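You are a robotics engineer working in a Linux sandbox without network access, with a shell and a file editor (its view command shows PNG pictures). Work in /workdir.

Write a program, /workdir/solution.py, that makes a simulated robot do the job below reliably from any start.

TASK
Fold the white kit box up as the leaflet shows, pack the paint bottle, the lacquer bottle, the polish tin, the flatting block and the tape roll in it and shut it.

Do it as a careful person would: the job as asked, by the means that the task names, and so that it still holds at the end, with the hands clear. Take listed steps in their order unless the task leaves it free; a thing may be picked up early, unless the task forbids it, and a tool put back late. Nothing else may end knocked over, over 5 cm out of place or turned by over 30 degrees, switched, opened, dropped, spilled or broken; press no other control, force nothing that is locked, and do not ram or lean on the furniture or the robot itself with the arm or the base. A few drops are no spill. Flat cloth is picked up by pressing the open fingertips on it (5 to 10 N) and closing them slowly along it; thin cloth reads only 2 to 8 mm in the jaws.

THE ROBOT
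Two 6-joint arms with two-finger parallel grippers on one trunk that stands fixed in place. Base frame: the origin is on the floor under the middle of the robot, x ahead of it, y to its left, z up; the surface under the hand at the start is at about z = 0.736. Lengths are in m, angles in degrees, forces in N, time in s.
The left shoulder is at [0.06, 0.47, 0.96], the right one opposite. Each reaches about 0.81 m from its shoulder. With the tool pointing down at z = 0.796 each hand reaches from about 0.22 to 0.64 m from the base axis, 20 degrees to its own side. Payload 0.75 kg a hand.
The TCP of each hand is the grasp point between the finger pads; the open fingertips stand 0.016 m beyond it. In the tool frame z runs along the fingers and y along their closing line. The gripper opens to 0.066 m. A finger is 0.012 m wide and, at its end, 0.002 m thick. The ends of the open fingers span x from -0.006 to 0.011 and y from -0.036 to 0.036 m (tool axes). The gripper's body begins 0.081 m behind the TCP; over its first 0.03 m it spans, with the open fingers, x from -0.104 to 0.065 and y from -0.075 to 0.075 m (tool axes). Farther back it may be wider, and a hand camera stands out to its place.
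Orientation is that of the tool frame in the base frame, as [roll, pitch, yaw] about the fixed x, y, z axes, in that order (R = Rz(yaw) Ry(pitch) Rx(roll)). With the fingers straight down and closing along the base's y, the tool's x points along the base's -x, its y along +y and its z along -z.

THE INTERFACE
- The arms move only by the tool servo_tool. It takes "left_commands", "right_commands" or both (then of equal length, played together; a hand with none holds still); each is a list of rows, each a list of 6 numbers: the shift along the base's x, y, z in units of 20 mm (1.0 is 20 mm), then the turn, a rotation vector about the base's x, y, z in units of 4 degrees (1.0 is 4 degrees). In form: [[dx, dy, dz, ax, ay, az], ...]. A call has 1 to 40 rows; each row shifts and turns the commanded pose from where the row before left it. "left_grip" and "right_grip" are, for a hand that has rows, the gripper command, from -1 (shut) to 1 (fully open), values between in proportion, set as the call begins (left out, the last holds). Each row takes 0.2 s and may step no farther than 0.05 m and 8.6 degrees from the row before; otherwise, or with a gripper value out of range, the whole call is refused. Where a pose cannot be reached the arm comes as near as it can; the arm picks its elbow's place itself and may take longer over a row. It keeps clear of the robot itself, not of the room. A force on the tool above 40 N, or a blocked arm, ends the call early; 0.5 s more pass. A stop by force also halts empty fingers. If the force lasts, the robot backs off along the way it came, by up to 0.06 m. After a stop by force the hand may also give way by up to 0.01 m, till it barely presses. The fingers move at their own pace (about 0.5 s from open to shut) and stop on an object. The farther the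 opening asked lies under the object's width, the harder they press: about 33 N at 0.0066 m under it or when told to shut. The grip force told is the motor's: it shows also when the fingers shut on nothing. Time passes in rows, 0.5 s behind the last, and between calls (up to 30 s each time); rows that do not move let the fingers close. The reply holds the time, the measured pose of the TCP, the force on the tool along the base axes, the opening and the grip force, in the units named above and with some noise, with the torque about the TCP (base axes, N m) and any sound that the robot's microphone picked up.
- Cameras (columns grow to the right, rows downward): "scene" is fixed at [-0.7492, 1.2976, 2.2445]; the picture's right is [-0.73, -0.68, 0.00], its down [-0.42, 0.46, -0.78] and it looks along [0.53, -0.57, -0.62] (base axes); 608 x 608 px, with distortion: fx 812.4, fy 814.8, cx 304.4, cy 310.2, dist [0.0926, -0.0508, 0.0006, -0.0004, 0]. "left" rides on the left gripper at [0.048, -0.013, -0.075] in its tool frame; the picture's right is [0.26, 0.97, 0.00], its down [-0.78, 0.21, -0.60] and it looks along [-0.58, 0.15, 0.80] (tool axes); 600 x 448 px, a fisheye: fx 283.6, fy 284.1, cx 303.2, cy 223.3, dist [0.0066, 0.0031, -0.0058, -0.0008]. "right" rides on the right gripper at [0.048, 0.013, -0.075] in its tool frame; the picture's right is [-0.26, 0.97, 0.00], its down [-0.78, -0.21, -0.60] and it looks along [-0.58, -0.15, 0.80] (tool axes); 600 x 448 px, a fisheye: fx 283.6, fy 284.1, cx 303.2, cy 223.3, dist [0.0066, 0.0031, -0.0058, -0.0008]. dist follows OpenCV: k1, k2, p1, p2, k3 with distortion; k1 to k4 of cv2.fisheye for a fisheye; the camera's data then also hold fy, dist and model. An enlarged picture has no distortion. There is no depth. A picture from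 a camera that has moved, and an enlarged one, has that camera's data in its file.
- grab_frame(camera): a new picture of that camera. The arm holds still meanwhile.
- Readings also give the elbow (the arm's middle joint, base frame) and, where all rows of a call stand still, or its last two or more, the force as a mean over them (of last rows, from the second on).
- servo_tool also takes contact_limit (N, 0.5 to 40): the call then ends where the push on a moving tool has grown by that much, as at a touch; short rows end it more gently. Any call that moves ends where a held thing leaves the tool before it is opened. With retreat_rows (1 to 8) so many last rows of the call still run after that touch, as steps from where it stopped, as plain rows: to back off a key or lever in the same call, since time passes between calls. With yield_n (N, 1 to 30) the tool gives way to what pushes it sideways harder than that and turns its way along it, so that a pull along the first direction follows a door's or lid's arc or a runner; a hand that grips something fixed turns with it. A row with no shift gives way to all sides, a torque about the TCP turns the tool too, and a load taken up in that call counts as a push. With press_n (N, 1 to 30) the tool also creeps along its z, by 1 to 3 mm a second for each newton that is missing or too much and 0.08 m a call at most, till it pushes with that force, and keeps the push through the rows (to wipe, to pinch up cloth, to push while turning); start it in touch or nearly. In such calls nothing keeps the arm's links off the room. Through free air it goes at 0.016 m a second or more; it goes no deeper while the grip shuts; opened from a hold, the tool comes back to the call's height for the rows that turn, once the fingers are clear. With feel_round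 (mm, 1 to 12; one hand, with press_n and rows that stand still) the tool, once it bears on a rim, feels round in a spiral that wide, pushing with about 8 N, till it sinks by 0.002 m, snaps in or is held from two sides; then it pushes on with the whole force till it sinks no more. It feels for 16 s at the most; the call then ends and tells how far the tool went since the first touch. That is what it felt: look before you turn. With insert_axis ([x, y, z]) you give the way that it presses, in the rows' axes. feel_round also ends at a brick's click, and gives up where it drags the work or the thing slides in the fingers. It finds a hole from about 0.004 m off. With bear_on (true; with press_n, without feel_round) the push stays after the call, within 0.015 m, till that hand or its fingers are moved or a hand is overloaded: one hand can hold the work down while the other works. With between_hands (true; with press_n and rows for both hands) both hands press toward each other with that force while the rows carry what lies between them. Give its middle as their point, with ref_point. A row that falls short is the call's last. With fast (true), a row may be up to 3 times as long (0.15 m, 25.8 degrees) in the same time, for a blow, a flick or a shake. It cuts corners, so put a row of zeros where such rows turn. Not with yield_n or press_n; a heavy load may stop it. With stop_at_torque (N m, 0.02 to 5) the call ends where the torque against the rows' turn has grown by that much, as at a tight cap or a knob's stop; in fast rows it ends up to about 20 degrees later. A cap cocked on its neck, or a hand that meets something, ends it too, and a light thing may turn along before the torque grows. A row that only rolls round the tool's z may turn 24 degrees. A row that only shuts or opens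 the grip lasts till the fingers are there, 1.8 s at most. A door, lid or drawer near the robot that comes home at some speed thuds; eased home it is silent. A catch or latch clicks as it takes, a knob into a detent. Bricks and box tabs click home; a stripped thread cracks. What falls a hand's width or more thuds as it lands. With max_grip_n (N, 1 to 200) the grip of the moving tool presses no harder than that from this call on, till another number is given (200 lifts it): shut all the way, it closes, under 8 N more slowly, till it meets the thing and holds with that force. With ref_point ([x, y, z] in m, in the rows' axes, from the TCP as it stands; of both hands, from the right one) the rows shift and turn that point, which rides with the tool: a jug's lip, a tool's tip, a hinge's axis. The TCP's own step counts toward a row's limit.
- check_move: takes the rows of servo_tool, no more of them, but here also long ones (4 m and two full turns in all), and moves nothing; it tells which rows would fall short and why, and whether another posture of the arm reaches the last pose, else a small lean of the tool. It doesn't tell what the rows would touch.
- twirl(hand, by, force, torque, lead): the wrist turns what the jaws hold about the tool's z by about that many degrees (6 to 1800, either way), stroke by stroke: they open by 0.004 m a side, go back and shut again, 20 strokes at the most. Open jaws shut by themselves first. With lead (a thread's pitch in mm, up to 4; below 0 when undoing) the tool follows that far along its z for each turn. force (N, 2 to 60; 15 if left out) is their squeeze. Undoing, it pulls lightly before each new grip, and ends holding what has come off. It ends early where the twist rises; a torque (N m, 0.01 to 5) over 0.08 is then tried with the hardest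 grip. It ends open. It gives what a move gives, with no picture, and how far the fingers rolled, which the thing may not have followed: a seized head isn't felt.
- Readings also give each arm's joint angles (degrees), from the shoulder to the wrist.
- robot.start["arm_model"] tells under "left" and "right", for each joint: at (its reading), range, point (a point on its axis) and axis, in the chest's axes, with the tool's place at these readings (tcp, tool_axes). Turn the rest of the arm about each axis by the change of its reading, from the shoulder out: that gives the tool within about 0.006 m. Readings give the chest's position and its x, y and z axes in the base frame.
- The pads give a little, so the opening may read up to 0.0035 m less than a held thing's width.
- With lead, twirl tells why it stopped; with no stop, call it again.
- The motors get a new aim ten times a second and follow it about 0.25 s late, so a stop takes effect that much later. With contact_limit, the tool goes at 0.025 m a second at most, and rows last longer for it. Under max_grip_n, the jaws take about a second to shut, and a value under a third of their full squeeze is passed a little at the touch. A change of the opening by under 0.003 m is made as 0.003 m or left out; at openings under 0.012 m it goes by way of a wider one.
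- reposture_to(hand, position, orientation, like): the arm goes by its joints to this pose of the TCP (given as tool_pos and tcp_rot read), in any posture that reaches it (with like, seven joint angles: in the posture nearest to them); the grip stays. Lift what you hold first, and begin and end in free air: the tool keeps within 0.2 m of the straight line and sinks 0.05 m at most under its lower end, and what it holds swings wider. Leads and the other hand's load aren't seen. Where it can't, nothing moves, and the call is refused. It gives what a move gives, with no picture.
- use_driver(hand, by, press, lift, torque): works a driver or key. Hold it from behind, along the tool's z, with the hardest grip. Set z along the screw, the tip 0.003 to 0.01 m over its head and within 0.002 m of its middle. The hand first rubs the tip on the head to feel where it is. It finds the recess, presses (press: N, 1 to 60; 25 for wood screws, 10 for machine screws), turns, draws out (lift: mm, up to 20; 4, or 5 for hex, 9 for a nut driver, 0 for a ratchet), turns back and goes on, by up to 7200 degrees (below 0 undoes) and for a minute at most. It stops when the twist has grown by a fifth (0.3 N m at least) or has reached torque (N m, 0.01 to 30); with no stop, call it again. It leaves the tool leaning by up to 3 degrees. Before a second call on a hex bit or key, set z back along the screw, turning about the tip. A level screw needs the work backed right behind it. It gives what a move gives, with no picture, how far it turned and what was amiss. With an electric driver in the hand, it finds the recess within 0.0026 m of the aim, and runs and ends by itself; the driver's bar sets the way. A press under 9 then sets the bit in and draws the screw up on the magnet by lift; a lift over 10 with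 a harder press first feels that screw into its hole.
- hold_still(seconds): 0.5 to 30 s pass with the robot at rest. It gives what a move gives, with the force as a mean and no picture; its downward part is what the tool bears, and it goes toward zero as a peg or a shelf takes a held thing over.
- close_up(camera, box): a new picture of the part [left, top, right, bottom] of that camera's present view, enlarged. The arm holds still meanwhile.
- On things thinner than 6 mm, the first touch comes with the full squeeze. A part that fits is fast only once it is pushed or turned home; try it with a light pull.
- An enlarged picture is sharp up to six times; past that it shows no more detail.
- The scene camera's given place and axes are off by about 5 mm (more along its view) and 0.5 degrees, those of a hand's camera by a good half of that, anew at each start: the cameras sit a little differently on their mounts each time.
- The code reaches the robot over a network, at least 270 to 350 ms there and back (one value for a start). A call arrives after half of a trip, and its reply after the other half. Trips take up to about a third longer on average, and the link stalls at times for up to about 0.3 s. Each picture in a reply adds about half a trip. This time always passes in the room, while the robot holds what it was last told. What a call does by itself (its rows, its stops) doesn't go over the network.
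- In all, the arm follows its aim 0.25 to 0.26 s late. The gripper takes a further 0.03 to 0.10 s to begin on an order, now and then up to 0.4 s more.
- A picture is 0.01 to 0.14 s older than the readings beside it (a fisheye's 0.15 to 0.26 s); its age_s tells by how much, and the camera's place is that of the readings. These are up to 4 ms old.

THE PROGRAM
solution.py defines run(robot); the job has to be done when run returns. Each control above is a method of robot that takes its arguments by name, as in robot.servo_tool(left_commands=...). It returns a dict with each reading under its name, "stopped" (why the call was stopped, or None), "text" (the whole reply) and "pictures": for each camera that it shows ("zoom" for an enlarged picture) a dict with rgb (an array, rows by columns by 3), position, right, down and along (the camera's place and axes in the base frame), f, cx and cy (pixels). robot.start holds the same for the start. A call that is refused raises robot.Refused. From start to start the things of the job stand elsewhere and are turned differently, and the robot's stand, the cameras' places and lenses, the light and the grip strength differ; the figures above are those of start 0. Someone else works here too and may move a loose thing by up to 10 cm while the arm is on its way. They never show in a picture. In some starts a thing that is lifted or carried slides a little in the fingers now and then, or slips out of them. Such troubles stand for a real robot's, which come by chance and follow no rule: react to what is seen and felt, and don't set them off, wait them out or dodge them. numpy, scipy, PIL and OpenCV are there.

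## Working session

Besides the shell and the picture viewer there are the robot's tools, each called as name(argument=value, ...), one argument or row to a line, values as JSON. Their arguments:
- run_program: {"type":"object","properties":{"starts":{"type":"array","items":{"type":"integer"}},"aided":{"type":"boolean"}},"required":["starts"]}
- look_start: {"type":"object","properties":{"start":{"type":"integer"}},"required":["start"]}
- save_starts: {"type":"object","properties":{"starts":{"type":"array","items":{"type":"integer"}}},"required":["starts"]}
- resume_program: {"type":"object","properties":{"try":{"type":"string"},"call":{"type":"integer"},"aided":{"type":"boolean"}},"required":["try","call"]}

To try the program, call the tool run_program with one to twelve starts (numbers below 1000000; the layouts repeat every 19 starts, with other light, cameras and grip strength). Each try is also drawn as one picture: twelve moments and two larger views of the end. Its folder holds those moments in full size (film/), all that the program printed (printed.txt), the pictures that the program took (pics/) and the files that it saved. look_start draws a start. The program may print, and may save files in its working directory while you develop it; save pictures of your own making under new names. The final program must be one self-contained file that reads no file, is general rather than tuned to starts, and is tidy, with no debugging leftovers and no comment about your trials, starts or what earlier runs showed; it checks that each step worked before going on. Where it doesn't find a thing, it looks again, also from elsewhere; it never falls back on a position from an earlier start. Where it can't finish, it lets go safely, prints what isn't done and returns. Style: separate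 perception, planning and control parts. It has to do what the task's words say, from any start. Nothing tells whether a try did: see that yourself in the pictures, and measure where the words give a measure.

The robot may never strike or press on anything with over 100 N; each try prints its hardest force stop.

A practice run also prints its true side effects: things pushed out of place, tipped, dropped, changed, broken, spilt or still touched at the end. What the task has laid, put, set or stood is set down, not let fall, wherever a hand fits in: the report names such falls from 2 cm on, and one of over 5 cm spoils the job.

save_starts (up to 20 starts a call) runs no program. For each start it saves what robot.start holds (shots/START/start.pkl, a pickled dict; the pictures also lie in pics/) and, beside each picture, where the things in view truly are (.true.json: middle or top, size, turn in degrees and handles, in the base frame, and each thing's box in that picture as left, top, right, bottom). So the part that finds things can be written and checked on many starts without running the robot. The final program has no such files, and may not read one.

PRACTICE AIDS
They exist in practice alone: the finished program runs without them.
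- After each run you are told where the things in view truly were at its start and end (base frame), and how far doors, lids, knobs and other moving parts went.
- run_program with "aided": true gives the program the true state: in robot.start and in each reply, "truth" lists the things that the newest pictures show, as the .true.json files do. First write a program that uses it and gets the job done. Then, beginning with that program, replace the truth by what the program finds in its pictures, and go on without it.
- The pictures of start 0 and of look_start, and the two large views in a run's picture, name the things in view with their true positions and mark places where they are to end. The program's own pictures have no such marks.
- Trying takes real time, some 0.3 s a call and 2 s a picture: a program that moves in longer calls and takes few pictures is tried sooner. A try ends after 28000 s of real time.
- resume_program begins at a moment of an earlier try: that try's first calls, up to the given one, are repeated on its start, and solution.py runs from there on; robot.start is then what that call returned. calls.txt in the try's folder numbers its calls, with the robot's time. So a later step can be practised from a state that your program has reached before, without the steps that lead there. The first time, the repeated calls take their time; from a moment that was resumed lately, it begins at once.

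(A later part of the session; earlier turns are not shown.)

```bash
cd /workdir && cat src/c2_pack.py src/d_control.py
```

```text
# ============================================================== planning: room on the table, and packing

# Where each thing goes: across the tray, and from its middle toward the robot's left.
BERTHS = {"polish tin": (45, -33), "lacquer bottle": (-12, -30), "paint bottle": (-58, -30),
          "flatting block": (42, 30), "tape roll": (-35, 39)}
GRIP_HEIGHT = 6.0
HOVER = pose(-75 * Z)


def work_spot(table, box, x, y):
    """A spot for the box near this one: well on the table, and with room for a finger beyond its far edge."""
    def lack(candidate):
        middles = np.array([(candidate, box.side * (y + along)) for along in (-110, 0, 200)])
        return max(70 - table.room_at(middles).min(), 35 - table.room_at(middles + (147, 0)).min(), 0)
    return np.array([min(np.arange(385, 446, 5), key=lambda c: lack(c) + 0.1 * abs(c - x)), box.side * y, 0])


def swept_ground(blank, spot):
    """Points that the blank passes on its way to the spot, and that the fingers need around it there."""
    area = grid(np.arange(-180, 181, 12), np.arange(-240, 361, 12), [0])
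    card = np.vstack([area[panel_at(area) >= 0], EDGE_POINT[::4]])
    fingers = area[(np.abs(area[:, 1]) < 150) | (np.abs(area[:, 0] - 20) < 50)]
    boxes = [blank.changed((spot - blank.spot) * share) for share in np.linspace(0, 1, 12)]
    return KDTree(np.vstack([apply(b.place, card) for b in boxes] + [apply(boxes[-1].place, fingers)])[:, :2])


def outline(name, item):
    """Points around a thing's top."""
    kind, around_it = KINDS[name], np.arange(0, 360, 10)
    points = np.c_[cos(around_it), sin(around_it)]
    if kind.period:
        points /= np.abs(points).max(axis=1, keepdims=True)
    points = np.c_[points * (kind.length / 2, kind.width / 2), np.full(len(points), kind.height)]
    return apply(pose(item.point, turn(Z, item.yaw)), points)


def is_packed(name, item, box):
    """Whether it lies in the tray, clear of where the wings and the flap go."""
    x, y, _ = apply(inverse(box.place), outline(name, item)).T
    return np.abs(x).max() < 81 and y.min() > -71 and y.max() < 82


def nearer_hand(point):
    return HANDS[int(point[1] < 0)]


def spare_places(name, scene, needed):
    """Free places near a thing, in easy reach and off the ground that is needed."""
    item = scene.items[name]
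    cells = scene.table.cells[::2, ::2].reshape(-1, 2)
    reach = np.linalg.norm(cells - SHOULDER[nearer_hand(item.point)][:2], axis=1)
    cells = cells[(reach < 540) & (cells[:, 0] > 300) & (scene.table.room_at(cells) > 45)]
    lack = np.maximum(70 - needed.query(cells)[0], 0) + np.maximum(75 - scene.table.room_at(cells), 0) / 2
    for other in scene.items.keys() - {name}:
        lack += np.maximum(95 - np.linalg.norm(cells - scene.items[other].point[:2], axis=1), 0)
    best = cells[np.argmin(lack * 30 + np.linalg.norm(cells - item.point[:2], axis=1))]
    return [Item(scene.ground_under(best), item.yaw + by, 0) for by in range(-180, 180, 45)]


def berth(name, box):
    x, y = BERTHS[name]
    return [Item(apply(box.place, (x, 3 + y * box.side, CARD / 2)), box.spot[2] + yaw, 0) for yaw in (90, -90)]


def finger_room(tip, width, points):
    """The least distance from the points to the wedge that the fingers fill."""
    x, y, z = apply(inverse(tip), points).T
    return np.max([np.abs(x) - 6 + 0.3 * z, np.abs(y) - width / 2 - 2.3 + 0.37 * z, z], axis=0).min()


class Transfer(NamedTuple):
    hand: str
    width: float  # the opening with which the hand comes down
    way: list  # tip poses from the grip to the release
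    easy: bool  # whether it is within reach and clear of everything


def carry_points(start, end, box, obstacles):
    """A low way for a thing's underside, round the far side of a raised lid and just over all else."""
    x, y, _ = apply(inverse(box.place), start)
    detour = box.folds["back"] > 8 and y > 150 and apply(inverse(box.place), end)[1] < 90
    corners = [start, *(apply(box.place, (165, along, 0)) for along in ((360,) * (x < 150 and y > 300) + (140,)) * detour), end]
    points = np.vstack([np.linspace(a, b, int(np.linalg.norm(b - a) / 25) + 2)[:-1] for a, b in zip(corners, corners[1:])] + [end])
    near = np.linalg.norm(points[:, None, :2] - obstacles[:, :2], axis=-1) < 66
    points[:, 2] = np.maximum(np.where(near, obstacles[:, 2], 0).max(axis=1), box.height + 8) + 14
    return points


def plan_transfer(name, scene, places):
    """The most upright grip with which a thing can be picked up, carried and set down at one of the places."""
    item, kind, box = scene.items[name], KINDS[name], scene.box
    hand = nearer_hand(item.point)
    obstacles = np.vstack([box.carry(EDGE_PANEL, EDGE_POINT)] + [outline(n, i) for n, i in scene.items.items() if n != name])
    points = carry_points(item.point, places[0].point, box, obstacles)
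    widths = [min(kind.width + spare, FULL_OPEN) for spare in (24, 16, 10)]

    def hardship(tip, width):
        return strain(hand, tip) + strain(hand, tip @ HOVER) + 2 * max(2 - finger_room(tip, width, obstacles), 0)

    options = []
    for heading, lean in grid(np.arange(0, 360, 180 if kind.period else 20), around(45, 5 if kind.period else 7.5)):
        grip = pose((kind.hold, 0, GRIP_HEIGHT + 5 * abs(sin(lean))), turn(Z, heading) @ turn(Y, lean) @ aim(-Z, X))
        pick = pose(item.point, turn(Z, item.yaw)) @ grip
        width = next((w for w in widths if finger_room(pick, w, obstacles) > 2), widths[-1])
        at_pick = hardship(pick, width)
        for place in places if at_pick < 40 else []:
            hard = at_pick + hardship(pose(place.point, turn(Z, place.yaw)) @ grip, kind.width + 8)
            short = wrap(place.yaw - item.yaw)
            options += [(hard * 20 + abs(lean) + abs(by) / 12 - width, hard, by, width, grip, place)
                        for by in (short, short - np.copysign(360, short))]
    plans = []
    for cost, hard, by, width, grip, place in sorted(options, key=lambda option: option[0])[:60]:
        shares = np.linspace(0, 1, (len(points) - 1) * (int(abs(by) / 25 / (len(points) - 1)) + 1) + 1)
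        track = np.stack([np.interp(shares, np.linspace(0, 1, len(points)), column) for column in points.T], axis=1)
        way = [pose(point, turn(Z, item.yaw + by * share)) @ grip
               for point, share in zip([item.point, *track, place.point], [0, *shares, 1])]
        on_way = max(strain(hand, tip) for tip in way)
        plans.append((cost + on_way * 20, Transfer(hand, width, way, hard + on_way < 4)))
    return min(plans, key=lambda plan: plan[0])[1] if plans else None




# ============================================================== control

GIVE = np.radians([0.3, 0.48, 0.25, 0, 0, 0])  # a joint's lag for each N m of its motor
STIFFNESS = np.array([130, 265, 227, 100, 150, 50])  # N m a radian, against what the tip touches
LAG_RISING = np.radians([0.1, 0.95, 0.38, 0.1, 0.1, 0.1])  # how far a joint trails its aim
LAG_FALLING = np.radians([0.1, 1.5, 0.42, 0.1, 0.1, 0.1])


class Arm:
    """What is known of one arm: readings, the last command, and how both differ from the truth."""

    def __init__(self, name, reply, calibration):
        self.name, self.calibration = name, calibration
        self.read(reply)
        self.command = forward(name, self.q - sag(name, self.q))
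        self.lead = np.zeros(6)
        self.planned = self.q.copy()
        self.goal = Stop(self.tip)
        self.doubt = 1.0  # of the command

    def read(self, reply):
        get = lambda key: np.array(reply[f"{self.name}_{key}"], float)
        axes = Rotation.from_euler("xyz", get("tcp_rot"), degrees=True).as_matrix()
        self.reading = pose(get("tool_pos") * 1000, axes) @ TIP
        self.q = joints_for(self.name, self.reading)
        self.force = get("mean force" if f"{self.name}_mean force" in reply else "ft_force")
        self.width = float(get("width")) * 1000

    @property
    def tip(self):
        return self.calibration.tip(self.name, self.q)

    def solve(self, tip):
        """The joint readings at which the tip truly has this pose."""
        q = joints_for(self.name, tip)
        for _ in range(2):
            q = joints_for(self.name, tip @ inverse(self.calibration.tip(self.name, q)) @ forward(self.name, q))
        return q

    def learn_drift(self):
        """In free air, the motors' torque tells where their aim really lies."""
        _, points, axes = chain(self.name, self.q)
        lag = -GIVE * (np.cross(axes, points[4] - points) @ self.force) / 1000
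        self.lead[1:3] = lag[1:3]
        self.command = blend(self.command, forward(self.name, self.q + self.lead - sag(self.name, self.q)), self.doubt)
        self.doubt = max(0.3, self.doubt / 2)
        self.planned = self.q.copy()

    def restart(self):
        """After a stop, the robot takes its commands from where it stands."""
        self.command, self.goal, self.planned, self.doubt = self.reading, Stop(self.tip), self.q.copy(), 1.0

    def command_for(self, tip, push):
        """The pose to command so that the tip, held back by friction, arrives here and pushes with this force."""
        q = self.solve(tip)
        _, points, axes = chain(self.name, q)
        q = q + np.cross(axes, tip[:3, 3] - points) @ push / 1000 / STIFFNESS
        step = q - self.planned
        share = np.clip(np.abs(step) / np.radians(0.1), 0, 1)
        self.lead += share * (np.where(step > 0, LAG_RISING, -LAG_FALLING) - self.lead)
        self.planned = q
        margin = np.radians(0.5)
        return forward(self.name, np.clip(q + self.lead - sag(self.name, q), JOINT_LOW + margin, JOINT_HIGH - margin))


class Trouble(Exception):
    """A move was cut short, or a check failed."""


class Mover:
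    """Turns stops into servo rows, and keeps the readings."""

    def __init__(self, robot, calibration):
        self.robot = robot
        self.arms = {hand: Arm(hand, robot.start, calibration) for hand in HANDS}
        self.clicks = 0

    def move(self, ways=None, widths=None, speed=120.0, rest=1, free=False, **options):
        """Lead each hand through its stops, in step with the other one; free says that they end in free air."""
        ways, widths, rows = ways or {}, widths or {}, []
        for k in range(max(map(len, ways.values()), default=0)):
            rows += self.leg({hand: way[k] for hand, way in ways.items() if k < len(way)}, speed)
        rows += [{}] * rest
        for hand, width in widths.items():
            options[f"{hand}_grip"] = float(np.clip(2 * width / FULL_OPEN - 1, -1, 1))
        for k in range(0, len(rows), 40):
            commands = {f"{hand}_commands": [row.get(hand, [0.0] * 6) for row in rows[k:k + 40]] for hand in ways | widths}
            self.take(self.robot.servo_tool(**commands, **options))
        for hand in ways if free else []:
            self.arms[hand].learn_drift()

    def leg(self, stops, speed):
        starts = {hand: self.arms[hand].goal for hand in stops}
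        count = steps_for([gap(starts[hand].tip, stop.tip) for hand, stop in stops.items()], speed * 0.2, 6.5)
        rows = []
        for share in np.arange(1, count + 1) / count:
            rows += self.rows_to({hand: self.arms[hand].command_for(blend(starts[hand].tip, stop.tip, share),
                                                                    starts[hand].push * (1 - share) + stop.push * share)
                                  for hand, stop in stops.items()})
        for hand, stop in stops.items():
            self.arms[hand].goal = stop
        return rows

    def rows_to(self, commands):
        to_tcp = inverse(TIP)
        gaps = {hand: gap(self.arms[hand].command @ to_tcp, command @ to_tcp) for hand, command in commands.items()}
        count = steps_for(gaps.values(), 49, 8.5)
        for hand, command in commands.items():
            self.arms[hand].command = command
        return [{hand: (np.r_[shift / 20, np.degrees(spin) / 4] / count).tolist()
                 for hand, (shift, spin) in gaps.items()}] * count

    def take(self, reply):
        self.clicks += reply["text"].count("click")
        for arm in self.arms.values():
            arm.read(reply)
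            if reply["stopped"]:
                arm.restart()
        if reply["stopped"]:
            raise Trouble(reply["stopped"])

    def wait(self, seconds):
        self.take(self.robot.hold_still(seconds=seconds))

    def grip(self, hand, width, rest=4, **options):
        """Set the opening with the arm at rest; returns the opening reached."""
        self.move(widths={hand: width}, rest=rest, **options)
        return self.arms[hand].width

    def settle(self, hand):
        arm = self.arms[hand]
        for _ in range(2):
            if np.linalg.norm(gap(arm.tip, arm.goal.tip)[0]) > 2:
                self.move({hand: [arm.goal]}, free=True)

    def travel(self, stops, height, width=None):
        """Lead hands up to a height, across with all joints turning evenly, and down to their stops."""
        def raised(tip):
            return pose(Z * max(height - tip[2, 3], 0)) @ tip

        low = [hand for hand in stops if self.arms[hand].goal.tip[2, 3] < height - 3]
        if low:
            self.move({hand: [Stop(self.arms[hand].tip), Stop(raised(self.arms[hand].tip))] for hand in low}, free=True)
        ways = {}
        for hand, stop in stops.items():
            a, b = joints_for(hand, self.arms[hand].goal.tip), joints_for(hand, raised(stop.tip))
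            between = np.linspace(a, b, int(np.degrees(np.abs(b - a).max()) / 25) + 2)[1:-1]
            ways[hand] = [Stop(raised(forward(hand, q))) for q in between] + [Stop(raised(stop.tip)), stop]
        self.move(ways, {hand: width for hand in stops if width is not None}, speed=160, free=True)

    def view(self, hand, reply=None):
        reply = reply or self.robot.grab_frame(camera=hand)
        view = View(reply["pictures"][hand], hand, self.arms[hand].q)
        view.place = self.arms[hand].calibration.camera(view)
        return view


def steps_for(gaps, length, degrees):
    return int(max(max(np.linalg.norm(shift) / length, np.degrees(np.linalg.norm(spin)) / degrees) for shift, spin in gaps)) + 1
```

```bash
cd /workdir && cat src/a_base.py; cat dev/spy.py dev/cat.sh dev/build.sh dev/show.sh
```

```text
from functools import cached_property
from typing import NamedTuple

import cv2
import numpy as np
from scipy.optimize import least_squares
from scipy.spatial import KDTree
from scipy.spatial.transform import Rotation

# ============================================================== geometry helpers
# Lengths are in millimetres; poses are 4 x 4 matrices.

X, Y, Z = np.eye(3)
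HANDS = ("left", "right")


def unit(v):
    v = np.asarray(v, float)
    return v / np.linalg.norm(v, axis=-1, keepdims=True)


def dot(a, b):
    return np.sum(a * b, axis=-1)


def sin(degrees):
    return np.sin(np.radians(degrees))


def cos(degrees):
    return np.cos(np.radians(degrees))


def grid(*ranges):
    return np.stack(np.meshgrid(*ranges, indexing="ij"), axis=-1).reshape(-1, len(ranges))


def around(reach, step):
    return np.arange(-int(reach / step), int(reach / step) + 1) * float(step)


def from_rotvec(v):
    return cv2.Rodrigues(np.asarray(v, float))[0]


def to_rotvec(m):
    skew = np.array([m[2, 1] - m[1, 2], m[0, 2] - m[2, 0], m[1, 0] - m[0, 1]]) / 2
    angle = np.arctan2(np.linalg.norm(skew), (np.trace(m) - 1) / 2)
    return skew / np.sinc(angle / np.pi) if angle < 3 else Rotation.from_matrix(m).as_rotvec()


def turn(axis, degrees):
    return from_rotvec(unit(axis) * np.radians(degrees))


def pose(point=(0, 0, 0), axes=np.eye(3)):
    t = np.eye(4)
    t[:3, :3], t[:3, 3] = axes, point
    return t


def nudge(values):
    """The pose for a shift (mm) and a rotation vector (degrees)."""
    return pose(values[:3], from_rotvec(np.radians(values[3:])))


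def inverse(t):
    return pose(-t[:3, :3].T @ t[:3, 3], t[:3, :3].T)


def apply(t, points):
    return np.asarray(points, float) @ t[:3, :3].T + t[:3, 3]


def about(point, axis, degrees):
    r = turn(axis, degrees)
    return pose(point - r @ point, r)


def gap(a, b):
    """Shift (mm) and rotation vector (rad) that lead from pose a to pose b."""
    return b[:3, 3] - a[:3, 3], to_rotvec(b[:3, :3] @ a[:3, :3].T)


def blend(a, b, share):
    shift, spin = gap(a, b)
    return pose(a[:3, 3] + shift * share, from_rotvec(spin * share) @ a[:3, :3])


def wrap(degrees, period=360.0):
    return (degrees + period / 2) % period - period / 2


# ============================================================== arm model

SHOULDER = {"left": np.array([60.0, 470.0, 960.0]), "right": np.array([60.0, -470.0, 960.0])}
READ_SIGN = {"left": np.array([-1, 1, 1, -1, 1, -1]), "right": np.ones(6)}
JOINT_LOW = np.radians([-175, -104, 2, -175, -105, -175])
JOINT_HIGH = np.radians([175, 70, 178, 175, 126, 175])
UPPER_ARM = np.array([59.55, 0.0, 300.0])
FOREARM, WRIST_TO_TCP = 300.0, 199.74
FULL_OPEN = 66.0
ROUGH_TABLE_HEIGHT = 738.0
TIP = pose((3.0, 0.0, 16.0))  # the point between the fingertips, in the tool frame


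def chain(hand, q):
    """The tip's pose, and a point on and the direction of each joint's axis."""
    r1 = from_rotvec(Z * q[0])
    elbow = SHOULDER[hand] + r1 @ from_rotvec(Y * q[1]) @ UPPER_ARM
    r3 = r1 @ from_rotvec(Y * (q[1] + q[2] - np.pi / 2))
    wrist = elbow + r3[:, 0] * FOREARM
    r4 = r3 @ from_rotvec(X * q[3])
    r5 = r4 @ from_rotvec(Y * q[4])
    r = r5 @ from_rotvec(X * q[5]) @ turn(Y, 90)
    points = np.array([SHOULDER[hand], SHOULDER[hand], elbow, wrist, wrist, wrist])
    axes = np.array([Z, r1[:, 1], r1[:, 1], r3[:, 0], r4[:, 1], r5[:, 0]])
    return pose(wrist + r[:, 2] * WRIST_TO_TCP, r) @ TIP, points, axes


def forward(hand, q):
    return chain(hand, q)[0]


def wrist_of(tip):
    return apply(tip, -TIP[:3, 3] - Z * WRIST_TO_TCP)


def joints_for(hand, tip):
    """Joint angles for a tip pose (elbow up, wrist bent down); stretched if it is too far."""
    w = wrist_of(tip) - SHOULDER[hand]
    heading, reach, span = np.arctan2(w[1], w[0]), np.hypot(w[0], w[1]), np.linalg.norm(w)
    upper = np.linalg.norm(UPPER_ARM)
    rise = np.arctan2(w[2], reach) + np.arccos(min(1.0, (upper**2 + span**2 - FOREARM**2) / (2 * upper * span)))
    shoulder = np.pi / 2 - rise - np.arctan2(UPPER_ARM[0], UPPER_ARM[2])
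    pitch = np.arctan2(upper * np.sin(rise) - w[2], reach - upper * np.cos(rise))
    m = (from_rotvec(Z * heading) @ from_rotvec(Y * pitch)).T @ tip[:3, :3] @ turn(Y, -90)
    return np.array([heading, shoulder, pitch - shoulder + np.pi / 2, np.arctan2(m[1, 0], -m[2, 0]),
                     np.arccos(np.clip(m[0, 0], -1, 1)), np.arctan2(m[0, 1], m[0, 2])])


def gravity_torque(hand, q):
    """The torque of the arm's own weight about each joint, in N m."""
    tip, points, axes = chain(hand, q)
    _, shoulder, elbow, wrist = points[:4]
    links = ((0.93, shoulder + 0.7 * (elbow - shoulder), 2), (0.9, elbow + 0.65 * (wrist - elbow), 3),
             (0.7, wrist + tip[:3, :3] @ (-20, 0, 100), 6))
    return sum(np.cross(axes, middle - points)[:, 2] * -0.00981 * mass * (np.arange(6) < joints)
               for mass, middle, joints in links)


def sag(hand, q):
    return np.radians([0, 0.12, 0.15, 0.85, 0.65, 0]) * gravity_torque(hand, q)


def aim(along, under):
    """Tool axes with the fingers along one direction and the camera's side toward another."""
    z = unit(along)
    x = unit(under - z * np.dot(under, z))
    return np.stack([x, np.cross(z, x), z], axis=1)
import pickle, numpy as np, time
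class Spy:
    """wraps the robot: logs every call"""
    def __init__(s,robot):
        s._r=robot; s.start=robot.start; s.Refused=robot.Refused; s.log=[]; s.truth={}; s.last=robot.start; s.f=open('log.txt','w'); s.n=0; s.t0=time.time()
        s._note('start',{},robot.start)
    def say(s,*a): print(*a,file=s.f,flush=True)
    def _note(s,name,kw,r):
        if 'left_tool_pos' in r: s.last=r
        s.fresh=[t['name'] for t in r.get('truth',[])]
        for t in r.get('truth',[]): s.truth[t['name']]=t
        s.log.append(dict(call=name,kw=kw,reply={k:v for k,v in r.items() if k!='pictures'},last={k:v for k,v in s.last.items() if k not in('pictures','truth','text')},pics=r.get('pictures')))
        extra=[l for l in r['text'].split('\n') if not l.startswith(('left_','right_','left j','right j','chest','time','stops so far'))]
        if name in('servo_tool','hold_still') and (extra or r['stopped']): s.say('   #',s.n,r['stopped'],extra)
    def __getattr__(s,name):
        def call(**kw):
            r=getattr(s._r,name)(**kw); s.n+=1; s._note(name,kw,r); return r
        return call
    def save(s): pickle.dump(s.log,open('log.pkl','wb'))
    def angles(s):
        if 'white kit box' not in s.truth: return ''
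        b=s.truth['white kit box']
        if 'white kit box lid' in s.fresh and 'white kit box back wall' not in s.fresh:
            p=(np.array(s.truth['white kit box lid']['pivot'])-b['centre'])*1e3; y=np.radians(b['yaw'])
            s.truth['white kit box back wall']={'now':np.degrees(np.arctan2(p[2],p[1]*np.cos(y)-p[0]*np.sin(y)-86.5))}; s.fresh.append('white kit box back wall')
        return ' '.join('%s=%.1f'%(''.join(w[0] for w in n[14:].split()) if n[14:]!='lid' else 'lid',s.truth[n]['now']) for n in sorted(s.fresh) if 'now' in s.truth[n] and abs(s.truth[n]['now'])>=0.25)+' box %s %d %d'%(np.round(np.array(b['centre'])*1000).astype(int).tolist(),b['yaw'],b['tilt'])
    def zoom(s,p,half,c):
        q=np.array(p)/1e3-c['position']; z=q@c['along']
        x=q@c['right']/z*c['f']+c['cx']; y=q@c['down']/z*c['f']+c['cy']; h=min(300,half/1e3/z*c['f'])
        x=np.clip(x,h,607-h); y=np.clip(y,h,607-h)
        return s.close_up(camera='scene',box=[int(x-h),int(y-h),int(x+h),int(y+h)])
CAL6={'left':([-1.69,0.62,-0.44,3.85,-0.82,0.75],[5.77,-0.47,-7.55,-0.38,0.23,0.77]),'right':([1.07,0.2,-0.12,-2.92,-0.56,0.14],[-1.11,1.85,1.91,-0.31,0.07,0.04])}
#!/bin/bash
cd /workdir; cat src/[a-y]*.py > dev/core.py
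#!/bin/bash
# build.sh experiment.py : parts + head6 + lib + experiment -> solution.py ; also dev/core.py
cd /workdir; cat src/[a-y]*.py > dev/core.py
(cat dev/core.py; echo; echo "import sys; sys.path.insert(0,'/workdir/dev')"; echo "from spy import Spy"; cat exp/head6.py exp/lib.py $1) > solution.py
python3 -m py_compile solution.py
#!/bin/bash
# show.sh [cols size] : log and pictures of the newest run
R=$(ls -d /workdir/runs/* | tail -1); cut -c1-240 $R/log.txt | sed -E "s/ (${DROP:-zzz})=[-0-9.]+//g"
python3 /workdir/dev/mont.py /tmp/m.png ${1:-3} ${2:-500} $(ls $R/pics/*.png | grep -v /000_)
```

```bash
cd /workdir; ls exp old old/src2; ls runs | tail -30
```

```text
exp:
cal.py
collect.py
e1.py
e10.py
e11.py
e12.py
e13.py
e14.py
e15.py
e16.py
e17.py
e18.py
e19.py
e2.py
e20.py
e21.py
e22.py
e3.py
e4.py
e5.py
e6.py
e7.py
e8.py
e9.py
head6.py
lib.py

old:
core1.py
core2.py
src1
src2

old/src2:
a_base.py
b1_box.py
b2_see.py
c_control.py
034_start6
035_start6
036_start6
037_start6
038_start6
039_start6
040_start6
041_start6
042_start6
043_start6
044_start6
045_start6
046_start6
047_start6
048_start6
049_start6
050_start6
051_start6
052_start6
053_start6
054_start6
055_start6
056_start1
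056_start13
056_start14
056_start15
056_start18
056_start3
056_start5
056_start8
```

```bash
cd /workdir && cat exp/head6.py exp/lib.py
```

```text
from spy import CAL6
import pickle,os,glob
np.set_printoptions(precision=1,suppress=True,linewidth=200)
L,R='left','right'
sin=lambda a: np.sin(np.radians(a)); cos=lambda a: np.cos(np.radians(a))
KEEP=('command','lead','planned','goal','push','loaded')
class Ex:
    def __init__(s,robot):
        s.d=d=Spy(robot); s.m=m=Mover(d); s.folds={}; s.states=[]; s.n0=0
        s.scene=pickle.load(open('/workdir/shots/6/start.pkl','rb'))['pictures']['scene']
        for h in HANDS:
            o=np.radians(CAL6[h][0]); o[5]*=2
            m.arms[h].correction=lambda q,h=h,o=o: inverse(forward(h,q))@forward(h,q+o)
            m.arms[h].goal=m.arms[h].tip
        if RESUME:
            st=[x for x in pickle.load(open(glob.glob('/workdir/runs/%03d_*/states.pkl'%RESUME[0])[0],'rb')) if x['n']<=RESUME[1]][-1]
            for h in HANDS:
                for k in KEEP: setattr(m.arms[h],k,st[h][k])
                m.arms[h].width=st[h]['width']
            s.folds=st['folds']; s.n0=RESUME[1]; s.B=st['B']
        else: s.setbox()
    def setbox(s):
        if DRY: return
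        b=s.d.truth['white kit box']; yaw=b['yaw']
        s.B=pose(np.r_[np.array(b['centre'][:2])*1e3,741.8],turn(Z,yaw))
    def W(s,p,R,off=(0,0,0)): return s.B@pose(p,R)@pose(-np.array(off))
    def go(s,tag,ways=None,grips=None,**k):
        o=''
        if DRY: s.m.tag=tag; s.m.e=s
        try: s.m.move(ways,grips,**k)
        except Stopped: o='STOP'
        for h in sorted(set(ways or {})|set(grips or {})):
            a=s.m.arms[h]; o+=' %s %s e%s F%s w%.0f'%(h[0],apply(inverse(s.B),a.tip[:3,3]).round().astype(int),(s.B[:3,:3].T@gap(a.goal,a.tip)[0]).round().astype(int),a.force.round().astype(int),a.width)
        s.d.say(s.d.n+s.n0,tag,' '.join(o.split()),'|',s.d.angles())
        s.states.append(dict(n=s.d.n+s.n0,B=s.B,folds=dict(s.folds),**{h:{k:pickle.loads(pickle.dumps(getattr(s.m.arms[h],k))) for k in KEEP+('width',)} for h in HANDS}))
        if 'STOP' in o: s.zoom([0,0,0],200); raise SystemExit
    def now(s,n): return 99 if DRY else s.d.truth['white kit box '+n]['now']
    def zoom(s,p,half=130):
        s.d.zoom(apply(s.B,p),half,s.scene)
        if DRY: DRY(s,p)
    def grab(s,h): s.d.grab_frame(camera=h)
    def above(s,h,z):
        g=s.m.arms[h].goal.copy(); g[2,3]=s.B[2,3]+z; return g
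    def over(s,h,T,z=75,w=None,tag='over'):
        s.m.arms[h].loaded=False
        U=T.copy(); U[2,3]=s.B[2,3]+z; a=s.above(h,z); g=s.m.arms[h].goal; s.m.arms[h].goal=a; way=s.m.swing(h,U); s.m.arms[h].goal=g
        if w is None: s.go(tag,{h:[a]+way+[T]})
        else: s.m.move({h:a}); s.go(tag,{h:way+[T]},{h:w})
    def hold(s,h,p,Rm,F=20,z=75):
        H=lambda z: s.W(np.array(p)+Z*z,Rm)
        s.over(h,H(8),z,0); s.m.arms[h].loaded=True
        s.go('press',{h:[H(3),(H(3),-Z*F)]},speed=40)
DRY=None; RESUME=None
def run(robot):
    if DRY: Ex.B=pose((390,-50,741.8))
    e=Ex(robot)
    try: main(e)
    except SystemExit: pass
    finally: e.d.save(); pickle.dump(e.states,open('states.pkl','wb'))
def lift(e,h,name,hinge,out,r,lean,fr=8,top=45,w=60,roll=6,over=145,hold=14,od=9,skip=False,shift=35,under=None):
    """hinge: point on the crease; out: direction to the free edge; lean: tilt of the fingers along the crease"""
    W=e.W; A=e.m.arms[h]; hinge=np.array(hinge,float); lean=np.array(lean,float)
    RR=turn(np.cross(Z,out),roll)@aim(lean-Z,-lean if under is None else under); s=np.sign(RR[:,1]@out)
    P=lambda d,z: W(hinge+out*d+Z*z,RR,(-6*np.sign(RR[2,0]),s*w/2,0)); F=lambda d,z: e.B[:3,:3]@(out*d+Z*z)
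    for k in range(4):
        if skip: break
        e.setbox()
        e.over(h,P(r+11,6),75 if k==0 else 40,w); A.loaded=True
        e.go('in',{h:[P(r+7,-1.5),(P(r+7,-1.5),-Z*3),(P(r,-1.5),F(-fr,-5))]},speed=30)
        def arc(a):
            f=fr; t=min(3,0.2*a)
            return P(r*cos(a)-od*min(1,a/15)**0.5,r*sin(a)-1.5),F(-f*cos(a)-t*sin(a),-f*sin(a)+t*cos(a)+2)
        e.go('arc',{h:[arc(a) for a in (4,8,16,24,32,45,60) if a<=top]},speed=30)
        e.go('off',{h:P(r+12,r*0.6)})
        if e.now(name)>8: break
    else: raise RuntimeError(name)
    e.setbox()
    q=r-12; hinge-=unit(lean)*shift
    e.go('fold',{h:[P(r+8,4),P(q,6)]+[(P(q*cos(a),q*sin(a)),F(-3*sin(a),3*cos(a))) for a in (30,60,90,110,135,over)]},speed=60)
    e.d.hold_still(seconds=hold); e.zoom(hinge,150)
    e.go('free',{h:[P(0,q),P(q*0.7,q),P(q*0.7,75)]},speed=60)
    A.loaded=False
def park(e,h,u=0):
    s=1 if h==L else -1
    e.over(h,e.W([u,s*150,100],aim([0.1,-s*0.3,-1],s*Y)),100,tag='park')
def ear(e,h,s,t,top=150,hold=12):
    A=e.m.arms; w=38; r=44 if t<0 else 42
    def P(a,z=None,w=w):
        n=np.array([-s*cos(a),-t*sin(a),0])
        if z is None: z=np.interp(a,[0,60,110,150],[12,13,16,10])
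        near=s<0 and t<0
        first=np.array([0.03*(s<0),-t*(np.interp(a,[0,90],[0.15,0.4]) if near else 0.55),0])
        share=np.clip((a-60)/50 if s<0 else (a-100)/40,0,1)
        RE=aim(first*(1-share)+n*0.5*share-Z,turn(Z,s*t*np.interp(a,[105,150],[0,48]))@(t*Y))
        return e.W(np.array([s*(98-r*sin(a)),t*(83+r*cos(a)),z])-n*(1.5+6*abs(RE[:,0]@n)),RE,(0,s*t*w/2,0))
    e.setbox(); e.over(h,P(-40),75,w); A[h].loaded=True
    e.go('ear65',{h:[P(a) for a in (0,20,40,65)]},speed=60)
    e.go('ear110',{h:[P(a) for a in (90,110)]},speed=60)
    e.go('ear',{h:[P(a) for a in (125,138,top)]},speed=60)
    e.d.hold_still(seconds=hold); e.zoom([0,t*60,0],150)
    e.go('free',{h:[P(130),P(110),P(90),e.B@pose(Y*t*22)@inverse(e.B)@P(90),e.B@pose(Y*t*40)@inverse(e.B)@P(90,75)]})
    e.folds[('front','back')[t>0]+' ear'+'+-'[s<0]]=88
def front(e):
    h=R; A=e.m.arms[h]; W=e.W; w=50
    RR=aim([0,0.1,-1],-X); P=lambda v,z: W([0,v,z],RR,(0,-w/2,0)); F=lambda v,z: e.B[:3,:3]@[0,v,z]
    e.setbox(); e.over(h,P(-205,6),75,w); A.loaded=True
    e.go('in',{h:[P(-201,-1.5),(P(-201,-1.5),-Z*3),(P(-194.5,-1.5),F(8,-5))]},speed=30)
    e.go('arc',{h:[(P(-141-53.5*cos(a)+7*min(1,a/15)**.5,53.5*sin(a)*1.2-1.5),F(8*cos(a),-8*sin(a)+min(3,.2*a)+2)) for a in (4,8,16,24,32,45)]},speed=30)
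    e.go('off',{h:P(-208,30)}); e.zoom([0,-110,0],130)
def roll(e):
    h=R; A=e.m.arms[h]; W=e.W; e.setbox()
    def chainp(f,g,d=37): return np.array([0,-86.5-51.2*cos(f)-6.8*cos(f+g/2)-d*cos(f+g)-2*sin(f+g),51.2*sin(f)+6.8*sin(f+g/2)+d*sin(f+g)-2*cos(f+g)])
    B=lambda p,lean,w=0: W(p,aim([0,lean,-1],-X),(0,w/2+1,0))
    e.go('shut',{h:B([0,-210,25],0.5)},{h:0})
    e.go('under',{h:[B([0,-203,4],0.5),B([0,-185,6],0.5)]},speed=60)
    for f in (15,30,45,60,75,90): e.go('f%d'%f,{h:B(chainp(f,f),0.5 if f<70 else 0.3)},speed=60)
    e.zoom([0,-80,20],120)
    e.go('open',{h:B(chainp(90,90),0.1,56)},{h:56},speed=40)
    for g in (105,120,135): e.go('g%d'%g,{h:B(chainp(90,g,38)+Y*(g-90)/10,0.05,56)},speed=40)
    e.zoom([0,-80,20],120)
    for w in (44,32,22,14,0): e.go('w%d'%w,{h:W([0,-89+max(w,11)/2,20],aim([0,0.02,-1],-X))},{h:w},speed=30,rest=4)
    e.zoom([0,-80,20],120)
    e.go('open',None,{h:36},rest=4); e.go('up',{h:e.above(h,90)}); e.zoom([0,-80,20],120)
```

```bash
cd /workdir && for f in e13 e14 e15 e19 e21 e22; do echo "#### $f"; cat exp/$f.py; done
```

```text
#### e13
RESUME=(32,47)
def main(e):
    W=e.W; A=e.m.arms
    e.zoom([0,-60,0],150)
    for s in (-1,1): ear(e,R,s,-1)
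    park(e,R); park(e,L); e.setbox(); e.hold(R,[0,-68,0],aim([0.05,0.65,-1],-Y))
    for s in (-1,1): ear(e,L,s,1)
    park(e,L); park(e,R); e.setbox(); e.hold(L,[0,64,0],aim([0.1,-0.6,-1],Y))
    e.zoom([0,-110,0],130)
    front(e); roll(e)
#### e14
RESUME=(38,123)
def main(e):
    h=R; A=e.m.arms[h]; W=e.W
    e.zoom([0,-80,20],120)
    for w in (22,22,34,34,46):
        e.go('open',None,{h:w},rest=5)
        e.go('shut',None,{h:0},rest=6)
    e.zoom([0,-80,20],120)
    e.d.hold_still(seconds=15); e.go('w',None,{h:0},rest=2)
    RL=aim([0.25,-0.5,-1],Y)
    for f in (24,27): e.go('press',{L:(W([-55,-81,53],RL),-Z*f)},rest=3,speed=30)
    e.zoom([0,-80,20],120); e.grab(R)
#### e15
RESUME=(40,133)
def main(e):
    A=e.m.arms; W=e.W
    e.folds.update({'side+':90,'side-':90})
    e.go('off',{L:W([-55,-41,85],aim([0.25,-0.5,-1],Y))}); park(e,L); e.over(L,W([100,300,90],aim([0,-0.3,-1],-Y)),100)
    e.zoom([0,-80,20],120)
    e.go('shut',None,{R:0},rest=5); e.setbox()
    T=inverse(e.B)@A[R].tip; e.B=pose((390,-120,741.8))
    e.go('drag',{R:e.B@T},speed=50); e.go('open',None,{R:40},rest=3)
    e.go('up',{R:e.above(R,80)}); e.setbox()
    RR=aim([0.15,0.7,-1],-Y)
    e.hold(R,[-20,203,0],RR,z=80); e.zoom([0,200,0],170)
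    lift(e,L,'right lid wing',[92,260,0],X,42.5,-Y*0.2,over=165,shift=0,hold=8,w=50,under=-Y); e.folds['wing+']=90
    e.over(L,W([50,350,90],aim([0,-0.3,-1],-Y)),90); e.over(L,W([-100,350,90],aim([0,-0.3,-1],-Y)),90); e.setbox()
    e.hold(R,[45,203,0],RR,z=30)
    lift(e,L,'left lid wing',[-92,260,0],-X,42.5,-Y*0.2,over=165,shift=0,hold=8,w=50,under=-Y); e.folds['wing-']=90
    e.over(L,W([-80,350,90],aim([0,-0.3,-1],-Y)),90); e.setbox()
    e.hold(R,[0,190,0],RR,z=30)
    lift(e,L,'lid flap',[10,300.4,0],Y,41.6,X*0.1,over=165,shift=-45,hold=12,w=50); e.folds['flap']=90
    e.zoom([0,200,0],170)
#### e19
RESUME=(47,216)
def main(e):
    A=e.m.arms; W=e.W; e.setbox()
    e.folds.update({'side+':90,'side-':90,'flap':51})
    def on(name,b,l,p,f=100): return apply(panel_poses(np.eye(4),{'back':b,'lid':l,'flap':f})[name],p)
    RL=lambda lean: aim([0.05,-lean,-1],-X)
    T=lambda b,l,lean,r=150,w=5,d=3: W(on('lid',b,l,[0,137.4+r,-d]),RL(lean),(0,-w/2,0))
    RR=aim([0.1,1.2,-1],-Y)
    S=lambda v,z: W([0,v,z],RR,(-5,0,0))
    e.go('away',{L:W([0,320,130],RL(1.5))})
    e.over(R,S(-110,50),90,60)
    e.go('stop',{R:[S(-100,32),S(-89,32)]},speed=50); A[R].loaded=True
    e.go('behind',{L:[W([0,320,60],RL(1.5)),T(35,0,1.5,120,5,8)]})
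    for b,l,r in ((55,15,120),(60,30,70),(62,30,40)): e.folds.update(back=b,lid=l); e.go('p%d'%(b+l),{L:T(b,l,1.2,r)},speed=60)
    e.folds.update(back=80,lid=35); e.go('open',{L:T(80,35,1.2,35,50)},{L:50},speed=60); e.setbox()
    for b,l,lean in ((90,45,1.2),(90,60,1.0),(90,70,0.8),(90,80,0.7),(90,88,0.6)): e.folds.update(back=b,lid=l-20); e.go('p%d'%(b+l),{L:T(b,l,lean,37,50)},speed=60)
    e.zoom([0,0,30],150)
    for b,l,lean in ((90,94,0.6),(90,100,0.5)): e.go('p%d'%(b+l),{L:T(b,l,lean,39,50)},speed=40); e.zoom([0,0,30],150)
#### e21
RESUME=(49,228)
def main(e):
    A=e.m.arms; W=e.W; e.setbox()
    e.folds.update({'side+':90,'side-':90,'lid':60})
    def on(name,b,l,p,f=100): return apply(panel_poses(np.eye(4),{'back':b,'lid':l,'flap':f})[name],p)
    S=lambda v,z: W([0,v,z],aim([0.1,1.2,-1],-Y),(-5,0,0))
    K=lambda l,t,n=0,a=144: W(on('lid',90.3,l,[0,137.4+a,-1.5-n]),turn(X,t+l-90)@aim([0.05,0,-1],-X),(0,16,0))
    e.go('out',{R:[S(-135,40),S(-145,125),K(61,66,10,195)]},{R:32}); e.setbox()
    for l,t,n,a in ((61,66,6,165),(61,66,3,140),(68,66,0,140),(73,66,0,140),(78,62,0,140)): e.go('k%d'%l,{R:K(l,t,n,a),L:A[L].goal},speed=50); e.setbox()
    e.zoom([0,0,30],150)
    for l,t in ((81,40),(85,20),(92,15)): e.go('k%d'%l,{R:K(l,t)},speed=50)
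    e.go('top',{R:(K(92,15),-Z*5)},speed=50); e.zoom([0,0,30],150)
    e.go('off',{L:pose([0,30,100])@A[L].goal},speed=40); e.d.hold_still(seconds=8); e.zoom([0,0,30],150)
    e.go('off',{R:K(92,15,100)},speed=40); e.d.hold_still(seconds=20); e.go('off',{R:S(-220,160)}); e.zoom([0,0,30],150)
#### e22
RESUME=(54,246)
def main(e):
    A=e.m.arms; W=e.W; e.setbox()
    RR=aim([0.1,0.3,-1],-Y)
    e.over(R,W([0,-45,70],RR),130,0); A[R].loaded=True
    for f in (0,5,12): e.go('top',{R:(W([0,-45,52],RR),-Z*f)},speed=30,rest=3)
    e.go('off',{R:W([0,-60,150],RR)}); e.d.hold_still(seconds=30); e.go('off',{R:W([0,-220,160],RR)}); e.zoom([0,0,30],150)
```

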